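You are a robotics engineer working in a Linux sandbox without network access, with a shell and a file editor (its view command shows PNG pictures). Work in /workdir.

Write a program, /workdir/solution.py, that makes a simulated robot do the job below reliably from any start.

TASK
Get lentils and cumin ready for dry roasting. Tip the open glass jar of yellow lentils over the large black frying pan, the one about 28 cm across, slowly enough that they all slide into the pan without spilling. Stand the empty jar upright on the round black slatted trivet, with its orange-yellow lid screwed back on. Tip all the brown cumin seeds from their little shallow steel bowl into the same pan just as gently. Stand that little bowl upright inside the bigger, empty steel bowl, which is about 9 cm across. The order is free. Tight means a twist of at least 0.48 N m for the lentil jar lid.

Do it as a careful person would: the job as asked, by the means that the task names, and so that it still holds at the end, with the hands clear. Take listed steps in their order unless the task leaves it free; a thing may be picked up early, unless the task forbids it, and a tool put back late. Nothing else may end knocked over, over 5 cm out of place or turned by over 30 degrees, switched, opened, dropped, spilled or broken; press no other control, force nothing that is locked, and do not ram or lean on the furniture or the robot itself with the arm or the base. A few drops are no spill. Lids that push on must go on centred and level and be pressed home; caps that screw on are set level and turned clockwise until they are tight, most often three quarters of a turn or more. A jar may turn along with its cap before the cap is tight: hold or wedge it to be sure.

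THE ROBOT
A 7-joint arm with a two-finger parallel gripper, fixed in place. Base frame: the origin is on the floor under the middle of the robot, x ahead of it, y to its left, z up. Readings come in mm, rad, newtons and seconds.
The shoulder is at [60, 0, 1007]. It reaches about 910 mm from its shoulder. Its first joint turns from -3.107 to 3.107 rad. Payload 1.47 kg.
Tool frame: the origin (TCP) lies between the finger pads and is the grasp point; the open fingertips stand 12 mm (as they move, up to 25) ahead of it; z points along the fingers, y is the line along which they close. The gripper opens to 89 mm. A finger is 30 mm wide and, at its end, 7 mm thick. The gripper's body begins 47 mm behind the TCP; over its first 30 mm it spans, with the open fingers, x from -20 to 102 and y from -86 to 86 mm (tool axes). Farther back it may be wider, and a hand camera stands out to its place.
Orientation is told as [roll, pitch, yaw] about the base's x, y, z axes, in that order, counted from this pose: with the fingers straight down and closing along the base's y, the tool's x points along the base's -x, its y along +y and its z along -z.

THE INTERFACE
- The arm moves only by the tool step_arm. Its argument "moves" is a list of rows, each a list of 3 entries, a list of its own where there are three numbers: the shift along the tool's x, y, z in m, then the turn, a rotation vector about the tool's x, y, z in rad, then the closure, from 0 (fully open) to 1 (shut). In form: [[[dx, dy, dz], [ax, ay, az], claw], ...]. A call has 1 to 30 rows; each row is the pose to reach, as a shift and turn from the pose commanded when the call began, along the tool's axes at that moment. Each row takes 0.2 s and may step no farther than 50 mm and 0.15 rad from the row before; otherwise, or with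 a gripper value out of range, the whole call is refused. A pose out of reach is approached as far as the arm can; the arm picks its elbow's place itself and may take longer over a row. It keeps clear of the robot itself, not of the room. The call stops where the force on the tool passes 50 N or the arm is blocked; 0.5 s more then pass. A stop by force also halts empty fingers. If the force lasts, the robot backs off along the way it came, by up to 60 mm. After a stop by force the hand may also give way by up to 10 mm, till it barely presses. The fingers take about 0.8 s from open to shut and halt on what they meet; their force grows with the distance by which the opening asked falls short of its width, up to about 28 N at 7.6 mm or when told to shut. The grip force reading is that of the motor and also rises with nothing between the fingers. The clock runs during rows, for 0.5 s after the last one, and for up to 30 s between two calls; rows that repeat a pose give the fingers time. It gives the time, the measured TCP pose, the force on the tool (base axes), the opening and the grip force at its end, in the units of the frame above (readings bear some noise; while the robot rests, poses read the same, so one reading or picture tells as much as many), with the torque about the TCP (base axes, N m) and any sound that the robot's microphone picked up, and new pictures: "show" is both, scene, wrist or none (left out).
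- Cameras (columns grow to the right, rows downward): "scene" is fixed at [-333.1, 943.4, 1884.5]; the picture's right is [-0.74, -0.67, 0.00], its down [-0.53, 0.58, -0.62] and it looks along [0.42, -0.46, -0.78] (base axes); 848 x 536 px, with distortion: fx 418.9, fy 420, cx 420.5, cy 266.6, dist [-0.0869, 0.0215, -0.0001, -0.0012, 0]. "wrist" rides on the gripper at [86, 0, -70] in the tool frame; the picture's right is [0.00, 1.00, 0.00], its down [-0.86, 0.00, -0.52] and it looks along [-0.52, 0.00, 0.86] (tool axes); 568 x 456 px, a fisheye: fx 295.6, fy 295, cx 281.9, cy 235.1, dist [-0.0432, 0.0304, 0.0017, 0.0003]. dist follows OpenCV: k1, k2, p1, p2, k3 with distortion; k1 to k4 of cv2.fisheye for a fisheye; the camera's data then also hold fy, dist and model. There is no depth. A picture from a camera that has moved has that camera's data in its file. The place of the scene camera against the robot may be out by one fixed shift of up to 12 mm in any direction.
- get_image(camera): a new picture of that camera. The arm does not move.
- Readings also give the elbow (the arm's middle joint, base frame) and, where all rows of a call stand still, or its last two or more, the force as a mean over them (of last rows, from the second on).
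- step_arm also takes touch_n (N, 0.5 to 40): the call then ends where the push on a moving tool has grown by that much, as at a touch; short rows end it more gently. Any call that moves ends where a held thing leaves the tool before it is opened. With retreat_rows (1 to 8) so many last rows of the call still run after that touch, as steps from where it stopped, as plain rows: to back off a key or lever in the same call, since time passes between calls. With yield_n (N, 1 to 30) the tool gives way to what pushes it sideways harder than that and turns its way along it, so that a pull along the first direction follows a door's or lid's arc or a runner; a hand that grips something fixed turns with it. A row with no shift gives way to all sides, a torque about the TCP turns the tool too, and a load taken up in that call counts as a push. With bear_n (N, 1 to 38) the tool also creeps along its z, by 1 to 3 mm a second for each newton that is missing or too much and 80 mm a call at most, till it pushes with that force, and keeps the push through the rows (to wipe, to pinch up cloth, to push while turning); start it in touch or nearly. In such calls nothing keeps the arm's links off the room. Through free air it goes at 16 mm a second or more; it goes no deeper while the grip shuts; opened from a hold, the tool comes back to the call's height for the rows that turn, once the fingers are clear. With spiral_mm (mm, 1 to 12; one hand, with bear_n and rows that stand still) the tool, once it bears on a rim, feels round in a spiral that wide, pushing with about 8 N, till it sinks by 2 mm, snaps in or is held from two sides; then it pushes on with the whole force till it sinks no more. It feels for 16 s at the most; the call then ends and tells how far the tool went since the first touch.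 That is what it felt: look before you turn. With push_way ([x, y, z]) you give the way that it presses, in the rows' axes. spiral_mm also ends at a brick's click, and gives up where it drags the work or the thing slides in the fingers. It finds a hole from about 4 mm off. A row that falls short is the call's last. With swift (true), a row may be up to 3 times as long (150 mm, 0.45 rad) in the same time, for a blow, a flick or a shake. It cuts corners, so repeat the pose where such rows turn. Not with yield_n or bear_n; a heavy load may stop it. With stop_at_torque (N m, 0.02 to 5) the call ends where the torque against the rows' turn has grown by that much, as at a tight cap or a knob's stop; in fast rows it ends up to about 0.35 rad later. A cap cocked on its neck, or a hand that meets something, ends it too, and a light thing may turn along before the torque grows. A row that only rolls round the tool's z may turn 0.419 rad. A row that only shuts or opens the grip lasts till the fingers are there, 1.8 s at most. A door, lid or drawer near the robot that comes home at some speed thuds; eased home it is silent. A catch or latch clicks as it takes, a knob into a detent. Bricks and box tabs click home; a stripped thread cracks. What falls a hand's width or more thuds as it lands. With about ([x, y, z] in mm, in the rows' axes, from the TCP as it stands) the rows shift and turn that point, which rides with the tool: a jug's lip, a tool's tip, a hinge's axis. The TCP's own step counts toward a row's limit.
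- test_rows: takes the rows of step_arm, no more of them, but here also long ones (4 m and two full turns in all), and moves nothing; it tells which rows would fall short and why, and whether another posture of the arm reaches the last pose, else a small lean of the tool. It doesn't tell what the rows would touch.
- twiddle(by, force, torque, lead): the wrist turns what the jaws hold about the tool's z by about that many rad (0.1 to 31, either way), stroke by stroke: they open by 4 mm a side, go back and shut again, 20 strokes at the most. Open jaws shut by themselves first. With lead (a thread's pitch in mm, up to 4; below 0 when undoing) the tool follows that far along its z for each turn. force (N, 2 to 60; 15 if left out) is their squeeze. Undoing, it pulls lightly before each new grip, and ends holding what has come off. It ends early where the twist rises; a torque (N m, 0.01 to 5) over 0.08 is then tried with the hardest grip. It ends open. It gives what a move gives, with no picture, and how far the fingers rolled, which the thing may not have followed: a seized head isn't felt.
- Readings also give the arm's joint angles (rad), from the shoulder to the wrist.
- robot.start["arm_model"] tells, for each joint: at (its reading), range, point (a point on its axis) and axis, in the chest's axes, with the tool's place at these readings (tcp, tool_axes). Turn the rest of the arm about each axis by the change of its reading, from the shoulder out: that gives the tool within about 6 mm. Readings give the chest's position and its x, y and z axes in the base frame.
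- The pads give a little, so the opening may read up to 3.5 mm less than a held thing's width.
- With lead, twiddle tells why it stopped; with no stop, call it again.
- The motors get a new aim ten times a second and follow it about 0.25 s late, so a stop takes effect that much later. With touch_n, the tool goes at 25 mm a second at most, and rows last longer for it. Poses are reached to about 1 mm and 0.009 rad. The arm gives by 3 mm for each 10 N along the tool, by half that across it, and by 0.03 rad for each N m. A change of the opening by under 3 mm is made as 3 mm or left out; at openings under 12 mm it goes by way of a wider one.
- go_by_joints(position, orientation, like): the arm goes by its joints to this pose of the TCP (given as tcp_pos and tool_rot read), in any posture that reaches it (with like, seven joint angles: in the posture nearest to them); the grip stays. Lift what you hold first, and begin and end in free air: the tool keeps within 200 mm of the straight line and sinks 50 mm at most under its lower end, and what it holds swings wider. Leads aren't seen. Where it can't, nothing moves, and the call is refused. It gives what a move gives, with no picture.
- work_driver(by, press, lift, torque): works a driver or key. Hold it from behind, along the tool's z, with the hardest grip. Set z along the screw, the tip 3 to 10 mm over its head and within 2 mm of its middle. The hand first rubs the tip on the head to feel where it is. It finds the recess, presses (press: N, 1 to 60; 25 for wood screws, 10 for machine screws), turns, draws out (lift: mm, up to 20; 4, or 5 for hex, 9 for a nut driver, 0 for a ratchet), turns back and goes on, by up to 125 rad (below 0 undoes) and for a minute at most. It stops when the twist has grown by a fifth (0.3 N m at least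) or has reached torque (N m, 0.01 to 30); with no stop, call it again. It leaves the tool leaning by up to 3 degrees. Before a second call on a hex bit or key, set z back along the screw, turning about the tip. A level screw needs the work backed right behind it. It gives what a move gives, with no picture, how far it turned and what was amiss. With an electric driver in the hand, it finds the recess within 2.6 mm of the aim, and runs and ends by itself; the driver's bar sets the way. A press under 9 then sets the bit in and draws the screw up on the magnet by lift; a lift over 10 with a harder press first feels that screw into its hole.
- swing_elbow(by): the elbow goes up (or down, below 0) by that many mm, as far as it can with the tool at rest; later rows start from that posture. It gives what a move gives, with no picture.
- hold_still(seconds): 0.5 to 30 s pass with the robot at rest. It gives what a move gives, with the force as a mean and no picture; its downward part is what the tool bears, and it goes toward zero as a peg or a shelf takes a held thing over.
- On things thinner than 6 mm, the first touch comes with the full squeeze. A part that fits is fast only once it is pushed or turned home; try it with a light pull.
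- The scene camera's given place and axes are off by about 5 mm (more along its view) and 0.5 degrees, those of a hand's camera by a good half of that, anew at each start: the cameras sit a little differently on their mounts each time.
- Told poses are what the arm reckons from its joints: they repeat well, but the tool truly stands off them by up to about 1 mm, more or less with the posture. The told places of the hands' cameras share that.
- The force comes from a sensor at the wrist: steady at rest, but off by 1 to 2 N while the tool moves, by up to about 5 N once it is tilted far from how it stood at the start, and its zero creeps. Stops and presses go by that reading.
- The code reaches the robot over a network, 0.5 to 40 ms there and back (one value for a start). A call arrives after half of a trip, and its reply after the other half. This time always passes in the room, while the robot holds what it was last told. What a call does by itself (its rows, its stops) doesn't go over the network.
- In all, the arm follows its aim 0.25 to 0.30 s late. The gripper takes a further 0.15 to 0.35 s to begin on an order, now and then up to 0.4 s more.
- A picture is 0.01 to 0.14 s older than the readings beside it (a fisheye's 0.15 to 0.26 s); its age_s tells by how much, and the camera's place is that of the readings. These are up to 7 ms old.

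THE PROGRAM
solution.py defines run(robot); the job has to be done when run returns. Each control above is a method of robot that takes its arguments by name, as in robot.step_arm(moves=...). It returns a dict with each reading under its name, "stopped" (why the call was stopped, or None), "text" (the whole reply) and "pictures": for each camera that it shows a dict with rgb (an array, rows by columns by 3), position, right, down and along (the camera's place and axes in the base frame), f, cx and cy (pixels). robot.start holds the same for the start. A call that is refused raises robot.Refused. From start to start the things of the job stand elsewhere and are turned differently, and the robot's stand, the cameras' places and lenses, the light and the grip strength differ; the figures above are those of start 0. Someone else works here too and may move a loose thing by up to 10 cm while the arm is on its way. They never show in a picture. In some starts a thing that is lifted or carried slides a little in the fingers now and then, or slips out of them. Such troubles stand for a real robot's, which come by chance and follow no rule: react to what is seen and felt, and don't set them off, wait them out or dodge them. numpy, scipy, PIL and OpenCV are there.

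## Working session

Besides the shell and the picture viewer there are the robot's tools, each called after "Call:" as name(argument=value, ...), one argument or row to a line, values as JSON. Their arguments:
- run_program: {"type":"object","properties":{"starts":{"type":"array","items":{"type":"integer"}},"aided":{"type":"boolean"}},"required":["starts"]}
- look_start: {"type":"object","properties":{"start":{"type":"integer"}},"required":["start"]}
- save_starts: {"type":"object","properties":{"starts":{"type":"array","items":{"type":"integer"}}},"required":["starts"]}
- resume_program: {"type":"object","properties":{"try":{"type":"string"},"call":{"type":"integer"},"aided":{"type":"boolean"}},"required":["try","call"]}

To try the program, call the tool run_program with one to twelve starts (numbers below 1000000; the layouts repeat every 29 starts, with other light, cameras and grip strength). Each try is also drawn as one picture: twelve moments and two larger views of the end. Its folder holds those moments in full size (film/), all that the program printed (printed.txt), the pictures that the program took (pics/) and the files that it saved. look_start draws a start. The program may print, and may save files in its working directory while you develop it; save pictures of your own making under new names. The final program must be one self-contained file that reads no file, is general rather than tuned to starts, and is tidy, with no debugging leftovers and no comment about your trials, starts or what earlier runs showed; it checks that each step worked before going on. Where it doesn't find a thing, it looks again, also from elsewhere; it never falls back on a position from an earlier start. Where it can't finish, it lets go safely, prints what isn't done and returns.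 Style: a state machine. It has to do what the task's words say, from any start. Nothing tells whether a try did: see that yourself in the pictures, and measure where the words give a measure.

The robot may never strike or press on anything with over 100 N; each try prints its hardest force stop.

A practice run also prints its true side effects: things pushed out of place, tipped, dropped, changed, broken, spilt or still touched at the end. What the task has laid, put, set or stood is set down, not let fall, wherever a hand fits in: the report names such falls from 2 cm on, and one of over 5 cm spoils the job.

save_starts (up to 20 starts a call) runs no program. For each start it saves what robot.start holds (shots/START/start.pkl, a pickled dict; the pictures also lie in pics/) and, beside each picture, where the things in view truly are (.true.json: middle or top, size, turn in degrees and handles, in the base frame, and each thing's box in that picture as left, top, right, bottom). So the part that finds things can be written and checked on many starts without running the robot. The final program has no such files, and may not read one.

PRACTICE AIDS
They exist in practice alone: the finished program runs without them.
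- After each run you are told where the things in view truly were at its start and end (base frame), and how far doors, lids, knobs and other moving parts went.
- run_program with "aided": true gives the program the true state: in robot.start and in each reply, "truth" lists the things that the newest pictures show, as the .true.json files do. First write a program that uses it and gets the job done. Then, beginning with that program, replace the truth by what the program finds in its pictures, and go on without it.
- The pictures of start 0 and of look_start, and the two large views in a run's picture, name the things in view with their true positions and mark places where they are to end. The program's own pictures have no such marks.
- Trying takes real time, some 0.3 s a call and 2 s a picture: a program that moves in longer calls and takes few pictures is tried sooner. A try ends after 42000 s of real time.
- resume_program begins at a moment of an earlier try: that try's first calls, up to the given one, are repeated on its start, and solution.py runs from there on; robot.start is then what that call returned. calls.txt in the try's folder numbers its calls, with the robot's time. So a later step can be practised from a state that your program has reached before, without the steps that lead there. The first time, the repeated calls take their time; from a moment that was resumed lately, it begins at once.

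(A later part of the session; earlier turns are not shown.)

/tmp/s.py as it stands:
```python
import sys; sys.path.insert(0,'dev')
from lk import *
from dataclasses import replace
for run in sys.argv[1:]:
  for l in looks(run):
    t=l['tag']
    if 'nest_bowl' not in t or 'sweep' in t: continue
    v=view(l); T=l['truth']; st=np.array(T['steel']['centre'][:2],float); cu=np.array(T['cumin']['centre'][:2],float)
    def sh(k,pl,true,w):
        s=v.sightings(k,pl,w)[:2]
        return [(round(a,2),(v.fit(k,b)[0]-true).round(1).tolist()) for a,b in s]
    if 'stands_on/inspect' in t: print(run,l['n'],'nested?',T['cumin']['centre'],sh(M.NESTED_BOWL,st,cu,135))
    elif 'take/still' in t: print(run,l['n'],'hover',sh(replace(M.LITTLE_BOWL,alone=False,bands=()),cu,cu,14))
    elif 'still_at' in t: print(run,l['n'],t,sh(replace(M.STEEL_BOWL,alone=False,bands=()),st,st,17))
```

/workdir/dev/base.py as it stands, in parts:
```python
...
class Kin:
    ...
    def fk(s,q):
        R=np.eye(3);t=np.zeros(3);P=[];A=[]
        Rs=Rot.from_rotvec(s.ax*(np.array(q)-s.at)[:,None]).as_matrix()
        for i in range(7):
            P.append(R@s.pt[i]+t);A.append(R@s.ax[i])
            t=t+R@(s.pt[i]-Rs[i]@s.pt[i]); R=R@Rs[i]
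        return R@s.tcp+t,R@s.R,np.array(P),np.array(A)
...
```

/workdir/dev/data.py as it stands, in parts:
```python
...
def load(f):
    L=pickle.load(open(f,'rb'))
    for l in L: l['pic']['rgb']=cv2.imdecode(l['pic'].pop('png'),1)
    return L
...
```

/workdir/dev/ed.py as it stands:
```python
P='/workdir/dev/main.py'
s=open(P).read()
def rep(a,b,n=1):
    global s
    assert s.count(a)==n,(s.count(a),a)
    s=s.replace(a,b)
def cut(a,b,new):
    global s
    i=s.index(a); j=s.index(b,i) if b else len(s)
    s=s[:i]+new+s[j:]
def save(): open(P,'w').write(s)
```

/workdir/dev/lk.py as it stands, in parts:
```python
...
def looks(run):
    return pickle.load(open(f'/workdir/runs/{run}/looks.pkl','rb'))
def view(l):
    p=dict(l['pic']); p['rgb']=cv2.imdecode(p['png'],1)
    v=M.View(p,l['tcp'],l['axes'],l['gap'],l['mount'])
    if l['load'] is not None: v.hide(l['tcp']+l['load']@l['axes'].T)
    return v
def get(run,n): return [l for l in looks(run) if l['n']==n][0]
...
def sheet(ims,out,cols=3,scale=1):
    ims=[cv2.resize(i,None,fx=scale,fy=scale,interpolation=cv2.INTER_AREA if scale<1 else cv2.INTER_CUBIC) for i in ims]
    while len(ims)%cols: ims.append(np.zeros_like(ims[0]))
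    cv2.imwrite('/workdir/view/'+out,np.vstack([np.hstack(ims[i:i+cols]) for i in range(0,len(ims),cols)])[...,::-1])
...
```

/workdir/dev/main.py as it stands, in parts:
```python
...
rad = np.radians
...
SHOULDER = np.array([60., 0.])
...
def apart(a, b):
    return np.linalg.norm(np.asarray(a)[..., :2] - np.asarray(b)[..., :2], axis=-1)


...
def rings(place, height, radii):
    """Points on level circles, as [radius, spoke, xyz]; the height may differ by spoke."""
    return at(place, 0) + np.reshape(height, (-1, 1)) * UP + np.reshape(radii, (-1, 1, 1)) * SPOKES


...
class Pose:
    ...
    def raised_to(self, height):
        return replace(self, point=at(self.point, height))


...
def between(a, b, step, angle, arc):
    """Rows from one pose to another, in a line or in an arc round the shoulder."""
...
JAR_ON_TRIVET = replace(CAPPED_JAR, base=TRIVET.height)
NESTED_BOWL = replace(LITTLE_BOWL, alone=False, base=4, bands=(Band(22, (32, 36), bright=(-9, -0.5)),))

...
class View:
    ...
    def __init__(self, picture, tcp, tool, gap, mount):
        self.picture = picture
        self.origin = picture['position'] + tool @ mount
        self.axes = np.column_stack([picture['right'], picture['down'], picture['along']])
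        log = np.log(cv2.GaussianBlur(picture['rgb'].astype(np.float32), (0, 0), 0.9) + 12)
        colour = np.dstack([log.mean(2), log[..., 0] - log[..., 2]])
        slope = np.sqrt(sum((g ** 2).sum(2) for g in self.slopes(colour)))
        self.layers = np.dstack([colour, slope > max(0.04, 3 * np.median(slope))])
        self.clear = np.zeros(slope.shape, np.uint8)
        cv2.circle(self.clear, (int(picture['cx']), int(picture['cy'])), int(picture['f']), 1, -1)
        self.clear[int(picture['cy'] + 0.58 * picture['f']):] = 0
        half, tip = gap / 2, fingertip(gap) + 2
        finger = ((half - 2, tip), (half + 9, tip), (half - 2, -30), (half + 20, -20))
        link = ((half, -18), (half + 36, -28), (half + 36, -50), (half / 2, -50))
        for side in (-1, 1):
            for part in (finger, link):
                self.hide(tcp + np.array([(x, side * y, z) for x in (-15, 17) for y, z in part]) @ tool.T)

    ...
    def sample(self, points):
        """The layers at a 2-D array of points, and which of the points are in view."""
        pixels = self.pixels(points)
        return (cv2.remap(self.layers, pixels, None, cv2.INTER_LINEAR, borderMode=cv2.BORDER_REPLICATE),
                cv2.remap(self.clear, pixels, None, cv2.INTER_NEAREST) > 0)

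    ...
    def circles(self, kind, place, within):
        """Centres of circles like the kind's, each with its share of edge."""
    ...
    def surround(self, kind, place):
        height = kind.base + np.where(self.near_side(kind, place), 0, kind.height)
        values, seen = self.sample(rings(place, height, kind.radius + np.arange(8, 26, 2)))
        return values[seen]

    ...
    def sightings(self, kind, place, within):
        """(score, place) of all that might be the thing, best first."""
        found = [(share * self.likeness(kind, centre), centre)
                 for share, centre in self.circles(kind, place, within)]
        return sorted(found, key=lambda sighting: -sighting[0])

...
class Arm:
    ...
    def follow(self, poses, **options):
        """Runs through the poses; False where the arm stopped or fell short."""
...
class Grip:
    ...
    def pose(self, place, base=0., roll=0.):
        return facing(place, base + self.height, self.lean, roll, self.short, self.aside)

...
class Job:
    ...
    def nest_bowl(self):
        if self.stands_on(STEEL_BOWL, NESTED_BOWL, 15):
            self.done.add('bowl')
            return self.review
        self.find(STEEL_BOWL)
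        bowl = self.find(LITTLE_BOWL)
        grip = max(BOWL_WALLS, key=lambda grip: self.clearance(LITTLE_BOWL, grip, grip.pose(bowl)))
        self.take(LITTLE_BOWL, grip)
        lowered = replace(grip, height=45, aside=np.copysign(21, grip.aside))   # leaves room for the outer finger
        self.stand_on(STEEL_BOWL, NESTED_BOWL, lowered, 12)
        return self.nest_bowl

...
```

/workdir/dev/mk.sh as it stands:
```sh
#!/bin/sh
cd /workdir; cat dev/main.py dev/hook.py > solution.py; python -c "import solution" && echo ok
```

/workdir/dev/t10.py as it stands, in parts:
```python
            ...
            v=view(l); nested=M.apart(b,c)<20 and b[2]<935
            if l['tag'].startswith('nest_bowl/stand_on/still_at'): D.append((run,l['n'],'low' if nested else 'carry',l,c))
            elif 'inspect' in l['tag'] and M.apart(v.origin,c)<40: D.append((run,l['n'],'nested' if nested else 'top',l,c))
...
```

```bash
cd /workdir; cat > /tmp/k.py <<'EOF'
import sys; sys.path.insert(0,'dev')
from base import *
import main as M
d=pickle.load(open('shots/0/start.pkl','rb'))
k=Kin(d); print(k.rng)
for q4 in (0,0.1,0.2,0.3,0.4,0.5,0.6,0.8,1.0):
    t,Rt,P,A=k.fk(np.array([0,0.9,0,q4,0,1.9,0]))
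    # wrist centre: closest point of axis 6 to axis 5
    P=np.array(P);A=np.array(A)
    w=P[5]+A[5]*((P[4]-P[5])@A[5])
    print(q4,np.round(t),np.round(np.linalg.norm(w-[60,0,1007])),np.round(Rt.T@(t-w),1))
EOF
python /tmp/k.py; python - <<'EOF'
import re,glob,numpy as np,json
R={}
for s in range(40):
  for c in('scene','wrist'):
    try:
      for x in json.load(open(f'/workdir/shots/{s}/pics/000_{c}.true.json'))['things']:
        if x['name'] in('lentil jar','lentil jar lid','cumin bowl','steel serving bowl','trivet'): R.setdefault(x['name'],{})[s%29]=int(np.hypot(x['centre'][0]-60,x['centre'][1]))
    except Exception as e: pass
for n,v in R.items(): print(n,sorted(v.values()))
EOF
```

```text
[[-3.05433  3.05433]
 [-2.02458  2.05949]
 [-3.05433  3.05433]
 [-0.05236  3.15905]
 [-3.05433  3.05433]
 [-1.65806  3.10669]
 [-3.05433  3.05433]]
0 [ 697.    0. 1215.] 636.0 [ 76.1   0.1 246.8]
0.1 [ 701.    0. 1177.] 642.0 [ 76.1   0.1 246.8]
0.2 [ 702.    0. 1139.] 646.0 [ 76.1   0.1 246.8]
0.3 [ 700.    0. 1101.] 648.0 [ 76.1   0.1 246.8]
0.4 [ 693.    0. 1064.] 649.0 [ 76.1   0.1 246.8]
0.5 [ 683.    0. 1027.] 648.0 [ 76.1   0.1 246.8]
0.6 [669.   0. 992.] 646.0 [ 76.1   0.1 246.8]
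0.8 [631.   0. 926.] 636.0 [ 76.1   0.1 246.8]
1.0 [580.   0. 869.] 620.0 [ 76.1   0.1 246.8]
lentil jar [344, 347, 347, 374, 374, 379, 420, 422, 438, 439, 457, 478, 483, 488, 520, 526, 531, 532, 537, 545, 546, 549, 566, 570, 578, 579, 605, 615, 617]
trivet [502, 511, 522, 523, 528, 528, 531, 535, 546, 555, 558, 558, 558, 566, 568, 572, 573, 580, 583, 589, 594, 599, 608, 622, 630, 635, 652, 661, 662]
cumin bowl [452, 488, 499, 510, 519, 527, 532, 537, 538, 540, 543, 544, 554, 557, 558, 559, 560, 571, 579, 581, 582, 594, 595, 606, 606, 606, 610, 625, 647]
steel serving bowl [379, 409, 411, 418, 423, 427, 440, 442, 449, 451, 459, 462, 464, 467, 478, 480, 481, 485, 489, 504, 508, 521, 525, 528, 547, 548, 573, 608, 612]
lentil jar lid [363, 379, 388, 388, 413, 422, 429, 429, 429, 437, 437, 437, 437, 437, 437, 450, 450, 450, 450, 479, 486, 486, 486, 486]
```

```bash
cd /workdir; cat > /tmp/e.py <<'EOF'
import sys; sys.path.insert(0,'dev')
from ed import rep,cut,save
rep('''CAMERA = np.array([86., 0., -70.])      # in the tool's axes
''','''CAMERA = np.array([86., 0., -70.])      # in the tool's axes
WRIST = np.array([-76., 0., -247.])     # likewise, for a tool that is not rolled
ARM_LENGTH = 635.                       # from shoulder to wrist, with the elbow still bent
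''')
rep('''SHOULDER = np.array([60., 0.])
''','''SHOULDER = np.array([60., 0., 1007.])
''')
rep('''(pan - SHOULDER) @ behind''','''(pan - SHOULDER[:2]) @ behind''')
rep('''def facing(place''','''def stretched(pose):
    """The pose, leaning out as much more as the arm needs to reach it."""
    for lean in pose.lean + rad(np.arange(30)):
        if np.linalg.norm(pose.point + replace(pose, lean=lean, roll=0.).axes @ WRIST - SHOULDER) < ARM_LENGTH:
            break
    return replace(pose, lean=lean)


def facing(place''')
rep('''        for _ in range(3):
            if self.follow(between(self.pose, pose, step''','''        pose = stretched(pose)
        for _ in range(3):
            if self.follow(between(self.pose, pose, step''')
rep('between(self.pose, self.pose.raised_to(height), step, 0.1, False)','between(self.pose, stretched(self.pose.raised_to(height)), step, 0.1, False)')
save()
EOF
python /tmp/e.py; grep -n SHOULDER dev/main.py; grep -h -A0 "nest_bowl/stand_on/\(lower/touch_down\|let_go/set_gap\)" runs/052_*/trace.txt | grep "TOUCH\|changed\|g12\|g13" | sed -E 's/ q\[[^]]*\]//; s/STOP:[^|]*/TOUCH /; s/nest_bowl\/stand_on\///; s/\/nudge//' | cut -c1-170; python /tmp/s.py $(cd runs; ls -d 052_*) | sed 's/np.float32//g; s/052_start//; s/nest_bowl\///' | cut -c1-130
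```

```text
19:SHOULDER = np.array([60., 0., 1007.])
57:    return np.arctan2(point[1] - SHOULDER[1], point[0] - SHOULDER[0])
65:    return apart(point, SHOULDER)
73:    return at(SHOULDER, height) + distance * heading(azimuth)
116:        if np.linalg.norm(pose.point + replace(pose, lean=lean, roll=0.).axes @ WRIST - SHOULDER) < ARM_LENGTH:
651:        self.grid = at(SHOULDER, 0) + np.dstack([*np.meshgrid(ticks, ticks), np.zeros((len(ticks),) * 2)])
679:        depth = (grid - pan) @ behind * np.sign((pan - SHOULDER[:2]) @ behind)
201 401s lower/touch_down [198.3, 443.9, 964.9] F[-0.1, 0.0, 0.8] T0.02 g7.6 TOUCH | cumin [175, 450, 933] y-91 t11
203 404s let_go/set_gap [198.2, 443.3, 963.4] F[-0.1, -0.2, 1.7] T0.02 g12.5   | cumin [175, 450, 930] y-90 t0; steel [181, 448, 935] y-129 t0
217 432s lower/touch_down [232.3, 493.0, 965.4] F[-0.3, 0.0, 0.8] T0.0 g7.5 TOUCH | cumin [209, 500, 933] y168 t11
219 434s let_go/set_gap [232.1, 493.2, 964.5] F[-0.0, -0.0, 0.6] T0.0 g12.9   | cumin [209, 499, 930] y170 t0; steel [215, 497, 935] y-4 t0
206 402s lower/touch_down [168.4, 467.9, 965.1] F[0.4, -0.4, 0.3] T0.01 g7.6 TOUCH | cumin [145, 471, 934] y119 t11
208 405s let_go/set_gap [168.7, 468.0, 963.7] F[0.4, -0.3, 0.8] T0.0 g12.9   | cumin [145, 471, 930] y123 t0; steel [151, 470, 935] y116 t0
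273 511s lower/touch_down [164.3, 446.4, 965.1] F[-0.2, 0.3, 0.7] T0.01 g7.5 TOUCH | cumin [141, 452, 934] y-103 t12
275 513s let_go/set_gap [163.7, 446.1, 963.9] F[0.0, 0.4, 0.6] T0.0 g12.7  ['stops so far: 6, the hardest at 56 N'] | cumin [140, 451, 930] y-103 t0; steel [147, 450, 935
240 452s lower/touch_down [208.5, 400.8, 965.0] F[0.3, -0.3, -0.6] T0.02 g7.6 TOUCH | cumin [185, 408, 934] y-131 t11
242 454s let_go/set_gap [208.5, 400.9, 963.8] F[0.2, -0.1, 0.3] T0.02 g12.9   | cumin [185, 407, 930] y-129 t0; steel [191, 407, 935] y-64 t0
242 458s lower/touch_down [207.9, 402.8, 966.4] F[0.7, -0.2, -0.1] T0.0 g7.7 TOUCH | cumin [184, 410, 934] y-126 t12
244 460s let_go/set_gap [208.0, 402.9, 966.0] F[0.5, -0.1, 0.5] T0.0 g12.8   | cumin [184, 410, 930] y-123 t0
326 524s lower/touch_down [466.6, 190.7, 964.5] F[0.5, -0.1, 1.0] T0.0 g7.6 TOUCH | cumin [456, 212, 933] y-138 t11
328 526s let_go/set_gap [466.3, 190.9, 963.2] F[0.3, 0.0, 1.5] T-0.01 g12.4   | cumin [456, 212, 930] y-137 t0; steel [460, 206, 935] y104 t0
198 408s lower/touch_down [252.1, 465.1, 965.2] F[0.3, -0.4, 0.1] T0.01 g7.7 TOUCH | cumin [230, 474, 934] y-22 t12
200 410s let_go/set_gap [252.2, 465.4, 964.3] F[0.1, -0.1, 0.8] T0.0 g12.8   | cumin [229, 472, 930] y-19 t0; steel [235, 471, 935] y164 t0
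218 428s lower/touch_down [141.6, 415.9, 964.7] F[-0.3, 0.3, 0.2] T0.02 g8.1 TOUCH | cumin [118, 418, 933] y60 t11
220 430s let_go/set_gap [141.4, 415.2, 963.7] F[-0.4, 0.4, 1.6] T0.01 g12.7  ['stops so far: 1, the hardest at 51 N'] | cumin [119, 417, 932] y61 t5; steel [124, 418, 936
217 437s lower/touch_down [504.3, 181.4, 964.7] F[-1.1, -0.4, 0.8] T0.0 g7.6 TOUCH | cumin [495, 203, 934] y111 t12
219 439s let_go/set_gap [504.0, 181.4, 963.9] F[-1.0, -0.2, 1.3] T0.0 g13.0   | cumin [495, 204, 930] y108 t0; steel [497, 198, 935] y-18 t0
218 428s lower/touch_down [210.4, 486.2, 964.4] F[0.5, -0.5, 0.7] T0.01 g7.7 TOUCH | cumin [187, 492, 933] y149 t11
220 430s let_go/set_gap [210.2, 485.7, 963.3] F[0.3, -0.5, 1.1] T-0.01 g12.8   | cumin [187, 491, 930] y151 t0; steel [194, 490, 935] y12 t0
100 184 nested? [310.0, 522.0, 926.0] [((0.12), [-167.1, -171.4]), ((0.12), [-124.5, -73.5])]
100 191 hover [((0.74), [2.0, 3.2])]
100 198 stand_on/still_at/look [((0.67), [-0.8, 1.0]), ((0.3), [-5.2, 7.4])]
100 208 nested? [175.0, 450.0, 930.0] [((0.74), [-1.1, -0.7]), ((0.52), [-5.6, -3.4])]
100 209 stands_on/still_at/look [((0.8), [-2.2, 0.0]), ((0.46), [-8.8, 10.8])]
107 200 nested? [371.0, 491.0, 926.0] [((0.33), [-202.6, -106.4]), ((0.25), [-201.0, -98.9])]
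107 207 hover [((0.75), [1.7, 2.7]), ((0.27), [2.1, 0.0])]
107 214 stand_on/still_at/look [((0.71), [-0.7, 0.4])]
107 224 nested? [209.0, 499.0, 930.0] [((0.72), [-0.8, 0.4]), ((0.55), [-3.5, -3.9])]
107 225 stands_on/still_at/look [((0.78), [-0.9, 0.7]), ((0.57), [12.7, 5.7])]
108 189 nested? [304.0, 505.0, 926.0] [((0.26), [-162.8, -142.4]), ((0.14), [-181.6, -148.5])]
108 196 hover [((0.74), [3.3, 1.9])]
108 203 stand_on/still_at/look [((0.67), [-0.4, -0.1])]
108 213 nested? [145.0, 471.0, 930.0] [((0.69), [0.0, 0.4]), ((0.49), [10.8, -1.7])]
108 214 stands_on/still_at/look [((0.81), [-0.0, 0.3]), ((0.52), [-6.0, -7.7])]
112 256 nested? [221.0, 556.0, 926.0] [((0.19), [0.9, -2.2]), ((0.13), [-6.1, -10.7])]
112 263 hover [((0.74), [2.1, 1.6])]
112 270 stand_on/still_at/look [((0.72), [0.5, -0.1])]
112 280 nested? [140.0, 451.0, 930.0] [((0.66), [0.2, -1.8]), ((0.43), [14.3, 0.7])]
112 281 stands_on/still_at/look [((0.78), [-0.7, -2.1]), ((0.53), [2.9, -2.4])]
115 223 nested? [276.0, 507.0, 926.0] [((0.17), [-1.7, -2.0]), ((0.13), [-7.7, -8.9])]
115 230 hover [((0.76), [2.8, 2.5])]
115 237 stand_on/still_at/look [((0.7), [-0.5, 0.4])]
115 247 nested? [185.0, 407.0, 930.0] [((0.45), [7.0, -1.4]), ((0.45), [5.6, -4.3])]
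115 248 stands_on/still_at/look [((0.74), [-1.7, -0.9]), ((0.51), [4.9, 0.1])]
202 225 nested? [278.0, 500.0, 926.0] [((0.19), [-0.8, -0.3]), ((0.13), [-6.9, -7.8])]
202 232 hover [((0.72), [3.4, 2.8])]
202 239 stand_on/still_at/look [((0.64), [-1.3, 1.6])]
202 249 nested? [184.0, 410.0, 930.0] [((0.65), [-0.5, 0.2]), ((0.41), [-0.4, 0.1])]
202 250 stands_on/still_at/look [((0.78), [-0.7, 0.5]), ((0.56), [-6.0, -11.9])]
204 309 nested? [535.0, 21.0, 926.0] [((0.23), [-196.6, 135.2]), ((0.2), [-192.7, 147.6])]
204 316 hover [((0.78), [2.5, -0.1])]
204 323 stand_on/still_at/look [((0.66), [-1.4, -0.2]), ((0.5), [-1.4, -0.2])]
204 333 nested? [456.0, 212.0, 930.0] [((0.7), [-0.3, 0.1]), ((0.51), [-5.3, -1.0])]
204 334 stands_on/still_at/look [((0.8), [-1.3, 1.0]), ((0.55), [3.0, -1.3])]
205 181 nested? [406.0, 467.0, 926.0] [((0.38), [-220.1, -107.2]), ((0.32), [-220.6, -96.9])]
205 188 hover [((0.77), [2.7, 2.0]), ((0.27), [2.9, -0.7])]
205 195 stand_on/still_at/look [((0.7), [-0.6, -1.3])]
205 205 nested? [229.0, 472.0, 930.0] [((0.67), [-0.9, -0.6]), ((0.52), [-4.0, -6.2])]
205 206 stands_on/still_at/look [((0.75), [-1.1, -1.3]), ((0.54), [3.6, -0.1])]
206 201 nested? [221.0, 531.0, 926.0] [((0.1), [-96.2, -110.1]), ((0.1), [-129.5, -201.1])]
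206 208 hover [((0.78), [1.3, 2.6])]
206 215 stand_on/still_at/look [((0.7), [-0.5, -0.5]), ((0.55), [-0.6, -0.6])]
206 225 nested? [119.0, 418.0, 930.0] [((0.69), [-0.1, -1.1]), ((0.15), [1.2, 11.6])]
206 226 stands_on/still_at/look [((0.81), [-0.6, -0.9]), ((0.57), [3.5, -0.5])]
94 200 nested? [570.0, 74.0, 926.0] [((0.16), [-68.9, 122.7]), ((0.16), [-69.6, 125.5])]
94 207 hover [((0.75), [4.2, 0.3])]
94 214 stand_on/still_at/look [((0.71), [1.0, 0.6])]
94 224 nested? [495.0, 204.0, 930.0] [((0.69), [0.6, 0.8]), ((0.53), [-4.3, -0.8])]
94 225 stands_on/still_at/look [((0.78), [0.7, 0.8]), ((0.62), [3.9, -1.4])]
99 201 nested? [345.0, 496.0, 926.0] [((0.32), [-197.3, -114.4]), ((0.13), [-148.8, -3.2])]
99 208 hover [((0.75), [1.8, 2.0])]
99 215 stand_on/still_at/look [((0.7), [-0.2, 0.4])]
99 225 nested? [187.0, 491.0, 930.0] [((0.69), [-0.8, -0.1]), ((0.49), [-5.7, 0.3])]
99 226 stands_on/still_at/look [((0.81), [-1.9, -0.1]), ((0.58), [2.4, 0.2])]
```

```bash
cd /workdir; python - <<'EOF'
import sys; sys.path.insert(0,'dev')
from lk import *
ims=[]
for run,n in (('052_start115',247),('052_start202',249),('052_start112',280)):
    l=get(run,n); v=view(l); st=np.array(l['truth']['steel']['centre'][:2],float); K=M.NESTED_BOWL
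    for s,c in v.circles(K,st,135)[:4]:
        around=v.surround(K,c); b=K.bands[0]
        vals,seen=v.sample(M.rings(c,K.base+b.height,np.linspace(*b.radii,6)))
        print(run,round(s,2),(c-l['truth']['cumin']['centre'][:2]).round(1),(np.median(vals[seen],0)-np.median(around,0)).round(2))
    ims.append(v.picture['rgb'][70:290,170:390])
sheet(ims,'a.png',3,2)
EOF
```

```text
052_start115 0.66 [-1.1 -0.1] [-0.46  0.01  0.97]
052_start115 0.52 [-5.5 -8. ] [-0.19  0.01  1.  ]
052_start115 0.45 [7.7 1.7] [-0.55  0.02  0.56]
052_start115 0.45 [ 6.8 -3.6] [-0.52  0.01  0.78]
052_start202 0.65 [-0.   1.3] [-0.56  0.01  0.66]
052_start202 0.5 [-1.9 -8. ] [-0.47  0.02  1.  ]
052_start202 0.48 [-6.5 -5.2] [-0.32  0.01  1.  ]
052_start202 0.48 [-8.4  0.4] [-0.29  0.01  1.  ]
052_start112 0.66 [-0.1 -1.9] [-0.57  0.    0.55]
052_start112 0.48 [4.3 7.9] [-0.26  0.02  0.67]
052_start112 0.48 [-7.3 -2.8] [-0.41 -0.    0.98]
052_start112 0.43 [11.5 -0.1] [-0.64  0.02  0.3 ]
```

View /workdir/view/a.png

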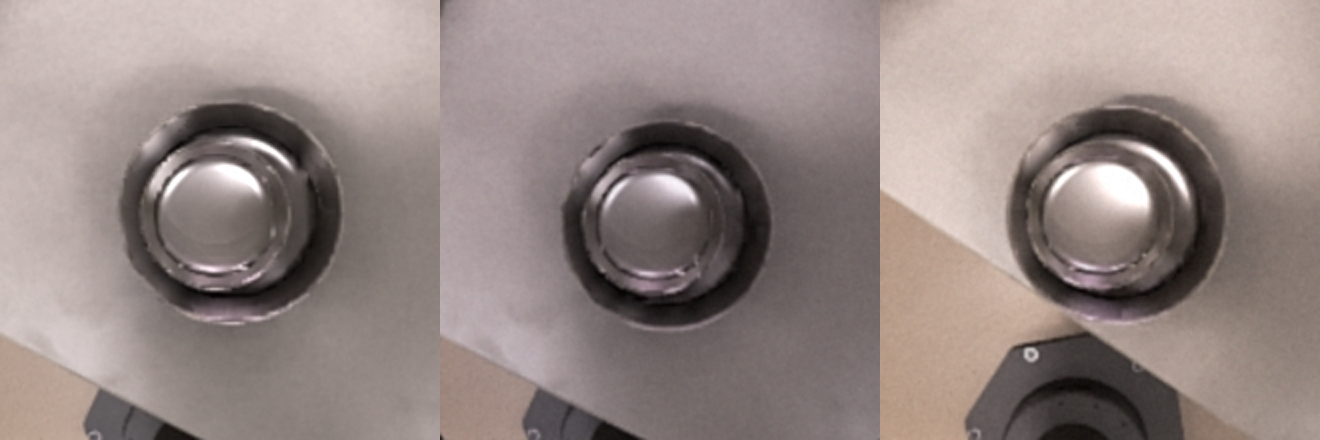

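```bash
cd /workdir; sed -i 's/bands=(Band(22, (32, 36), bright=(-9, -0.5)),))/bands=(Band(22, (32, 36), bright=(-9, -0.25)),))/; s/aside=np.copysign(21, grip.aside))  /aside=np.copysign(19, grip.aside))  /' dev/main.py; cat > /tmp/n.py <<'EOF'
import sys,glob; sys.path.insert(0,'dev')
from lk import *
pos=[];neg=[]
for d in sorted(glob.glob('runs/04[2-7]_*/looks.pkl')+glob.glob('runs/05*/looks.pkl')):
  run=d.split('/')[1]
  for l in looks(run):
    t=l['tag']; T=l['truth']
    if 'steel' not in T or 'cumin' not in T or 'inspect' not in t or l['load'] is not None: continue
    st=np.array(T['steel']['centre'][:2],float); cu=np.array(T['cumin']['centre'][:2],float)
    if M.apart(l['pic']['position'],st)>30: continue
    s=view(l).sightings(M.NESTED_BOWL,st,135)
    nested=M.apart(st,cu)<15
    if nested: pos.append((round(float(s[0][0]),2),round(float(M.apart(s[0][1],cu)),1),run))
    else:
        neg+= [(round(float(a),2),int(M.apart(b,st)),int(M.apart(b,cu)),run) for a,b in s[:1]]
print(len(pos),sorted(pos)[:6],max(p[1] for p in pos)); print(len(neg),sorted(neg)[::-1][:10]); print(sorted([n for n in neg if n[1]<20])[::-1][:5])
EOF
python /tmp/n.py
```

```text
22 [(0.65, 1.3, '052_start202'), (0.66, 1.0, '042_start17'), (0.66, 1.1, '052_start115'), (0.66, 1.3, '042_start20'), (0.66, 1.9, '052_start112'), (0.66, 2.4, '042_start3')] 2.4
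61 [(0.49, 6, 190, '042_start19'), (0.47, 5, 188, '042_start23'), (0.46, 3, 155, '052_start107'), (0.45, 8, 134, '042_start24'), (0.44, 4, 130, '042_start16'), (0.43, 4, 155, '052_start107'), (0.42, 4, 151, '052_start99'), (0.42, 4, 147, '042_start24'), (0.42, 3, 130, '052_start107'), (0.41, 107, 236, '042_start17')]
[(0.49, 6, 190, '042_start19'), (0.47, 5, 188, '042_start23'), (0.46, 3, 155, '052_start107'), (0.45, 8, 134, '042_start24'), (0.44, 4, 130, '042_start16')]
```

```bash
cd /workdir; cat > /tmp/n2.py <<'EOF'
import sys,glob; sys.path.insert(0,'dev')
from lk import *
from dataclasses import replace
pos=[];neg=[]
K=M.NESTED_BOWL
for d in sorted(glob.glob('runs/04[2-7]_*/looks.pkl')+glob.glob('runs/05*/looks.pkl')):
  run=d.split('/')[1]
  for l in looks(run):
    t=l['tag']; T=l['truth']
    if 'steel' not in T or 'cumin' not in T or 'inspect' not in t or l['load'] is not None: continue
    st=np.array(T['steel']['centre'][:2],float); cu=np.array(T['cumin']['centre'][:2],float)
    if M.apart(l['pic']['position'],st)>30: continue
    v=view(l); nested=M.apart(st,cu)<15
    cs=[(s,c) for s,c in v.circles(K,st,20)][:1 if nested else 3]
    for s,c in cs:
        around=v.surround(K,c); out=[round(float(s),2)]
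        for h,r in ((22,(32,36)),(4,(26,29))):
            vals,seen=v.sample(M.rings(c,K.base+h,np.linspace(*r,6))); out.append(round(float((np.median(vals[seen],0)-np.median(around,0))[0]),2))
        vals,seen=v.sample(M.rings(c,K.base+10,np.linspace(24,30,6))); out.append(round(float(vals[seen][:,2].mean()),2))
        (pos if nested else neg).append(out)
print(sorted(pos)); print(sorted(neg)[::-1][:25])
EOF
python /tmp/n2.py
```

```text
[[0.65, -0.57, -0.18, 0.75], [0.66, -1.06, -0.18, 0.74], [0.66, -1.0, -0.12, 0.7], [0.66, -0.98, -0.22, 0.71], [0.66, -0.68, -0.37, 0.7], [0.66, -0.57, -0.24, 0.73], [0.66, -0.55, -0.25, 0.71], [0.66, -0.46, -0.22, 0.71], [0.67, -0.95, -0.16, 0.7], [0.68, -1.12, -0.26, 0.75], [0.68, -0.97, -0.18, 0.72], [0.68, -0.66, -0.32, 0.78], [0.69, -0.71, -0.22, 0.8], [0.69, -0.64, -0.39, 0.72], [0.7, -1.1, -0.09, 0.73], [0.7, -0.95, -0.19, 0.74], [0.7, -0.67, -0.42, 0.7], [0.71, -1.23, -0.22, 0.74], [0.71, -0.62, -0.42, 0.74], [0.72, -1.11, -0.19, 0.71], [0.72, -0.66, -0.42, 0.8], [0.72, -0.65, -0.36, 0.75]]
[[0.54, -0.15, 0.04, 0.44], [0.54, -0.19, 0.26, 0.36], [0.54, -0.24, 0.23, 0.34], [0.53, -0.16, 0.11, 0.46], [0.53, -0.21, 0.18, 0.34], [0.52, -0.11, 0.05, 0.46], [0.52, -0.12, 0.03, 0.45], [0.52, -0.17, 0.16, 0.37], [0.52, -0.18, 0.26, 0.36], [0.52, -0.18, 0.06, 0.44], [0.52, -0.23, 0.15, 0.36], [0.51, -0.16, 0.08, 0.43], [0.51, -0.17, 0.05, 0.46], [0.51, -0.19, 0.25, 0.42], [0.51, -0.24, 0.16, 0.34], [0.5, -0.14, 0.02, 0.45], [0.5, -0.15, 0.05, 0.43], [0.49, -0.13, 0.04, 0.45], [0.49, -0.15, 0.08, 0.42], [0.49, -0.15, 0.04, 0.42], [0.49, -0.2, 0.14, 0.34], [0.49, -0.2, 0.13, 0.33], [0.47, -0.08, 0.1, 0.43], [0.47, -0.1, 0.02, 0.4], [0.47, -0.1, -0.02, 0.33]]
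```

```bash
cd /workdir; sed -i 's/bright=(-9, -0.25)),))/bright=(-9, -0.38)),))/' dev/main.py; grep -n "NESTED_BOWL =" dev/main.py; python /tmp/n.py | cut -c1-200; sh dev/mk.sh; awk 'length>120{print FILENAME": "FNR}' dev/main.py
```

```text
208:NESTED_BOWL = replace(LITTLE_BOWL, alone=False, base=4, bands=(Band(22, (32, 36), bright=(-9, -0.38)),))
22 [(0.65, 1.3, '052_start202'), (0.66, 1.0, '042_start17'), (0.66, 1.1, '052_start115'), (0.66, 1.3, '042_start20'), (0.66, 1.9, '052_start112'), (0.66, 2.4, '042_start3')] 2.4
61 [(0.41, 107, 236, '042_start17'), (0.41, 106, 236, '042_start17'), (0.41, 102, 213, '052_start100'), (0.39, 114, 259, '052_start204'), (0.38, 123, 244, '052_start205'), (0.38, 103, 238, '052_start1
[(0.16, 8, 139, '052_start94'), (0.16, 8, 138, '052_start94'), (0.16, 6, 190, '042_start19'), (0.16, 5, 187, '042_start23'), (0.16, 4, 147, '042_start24')]
ok
```

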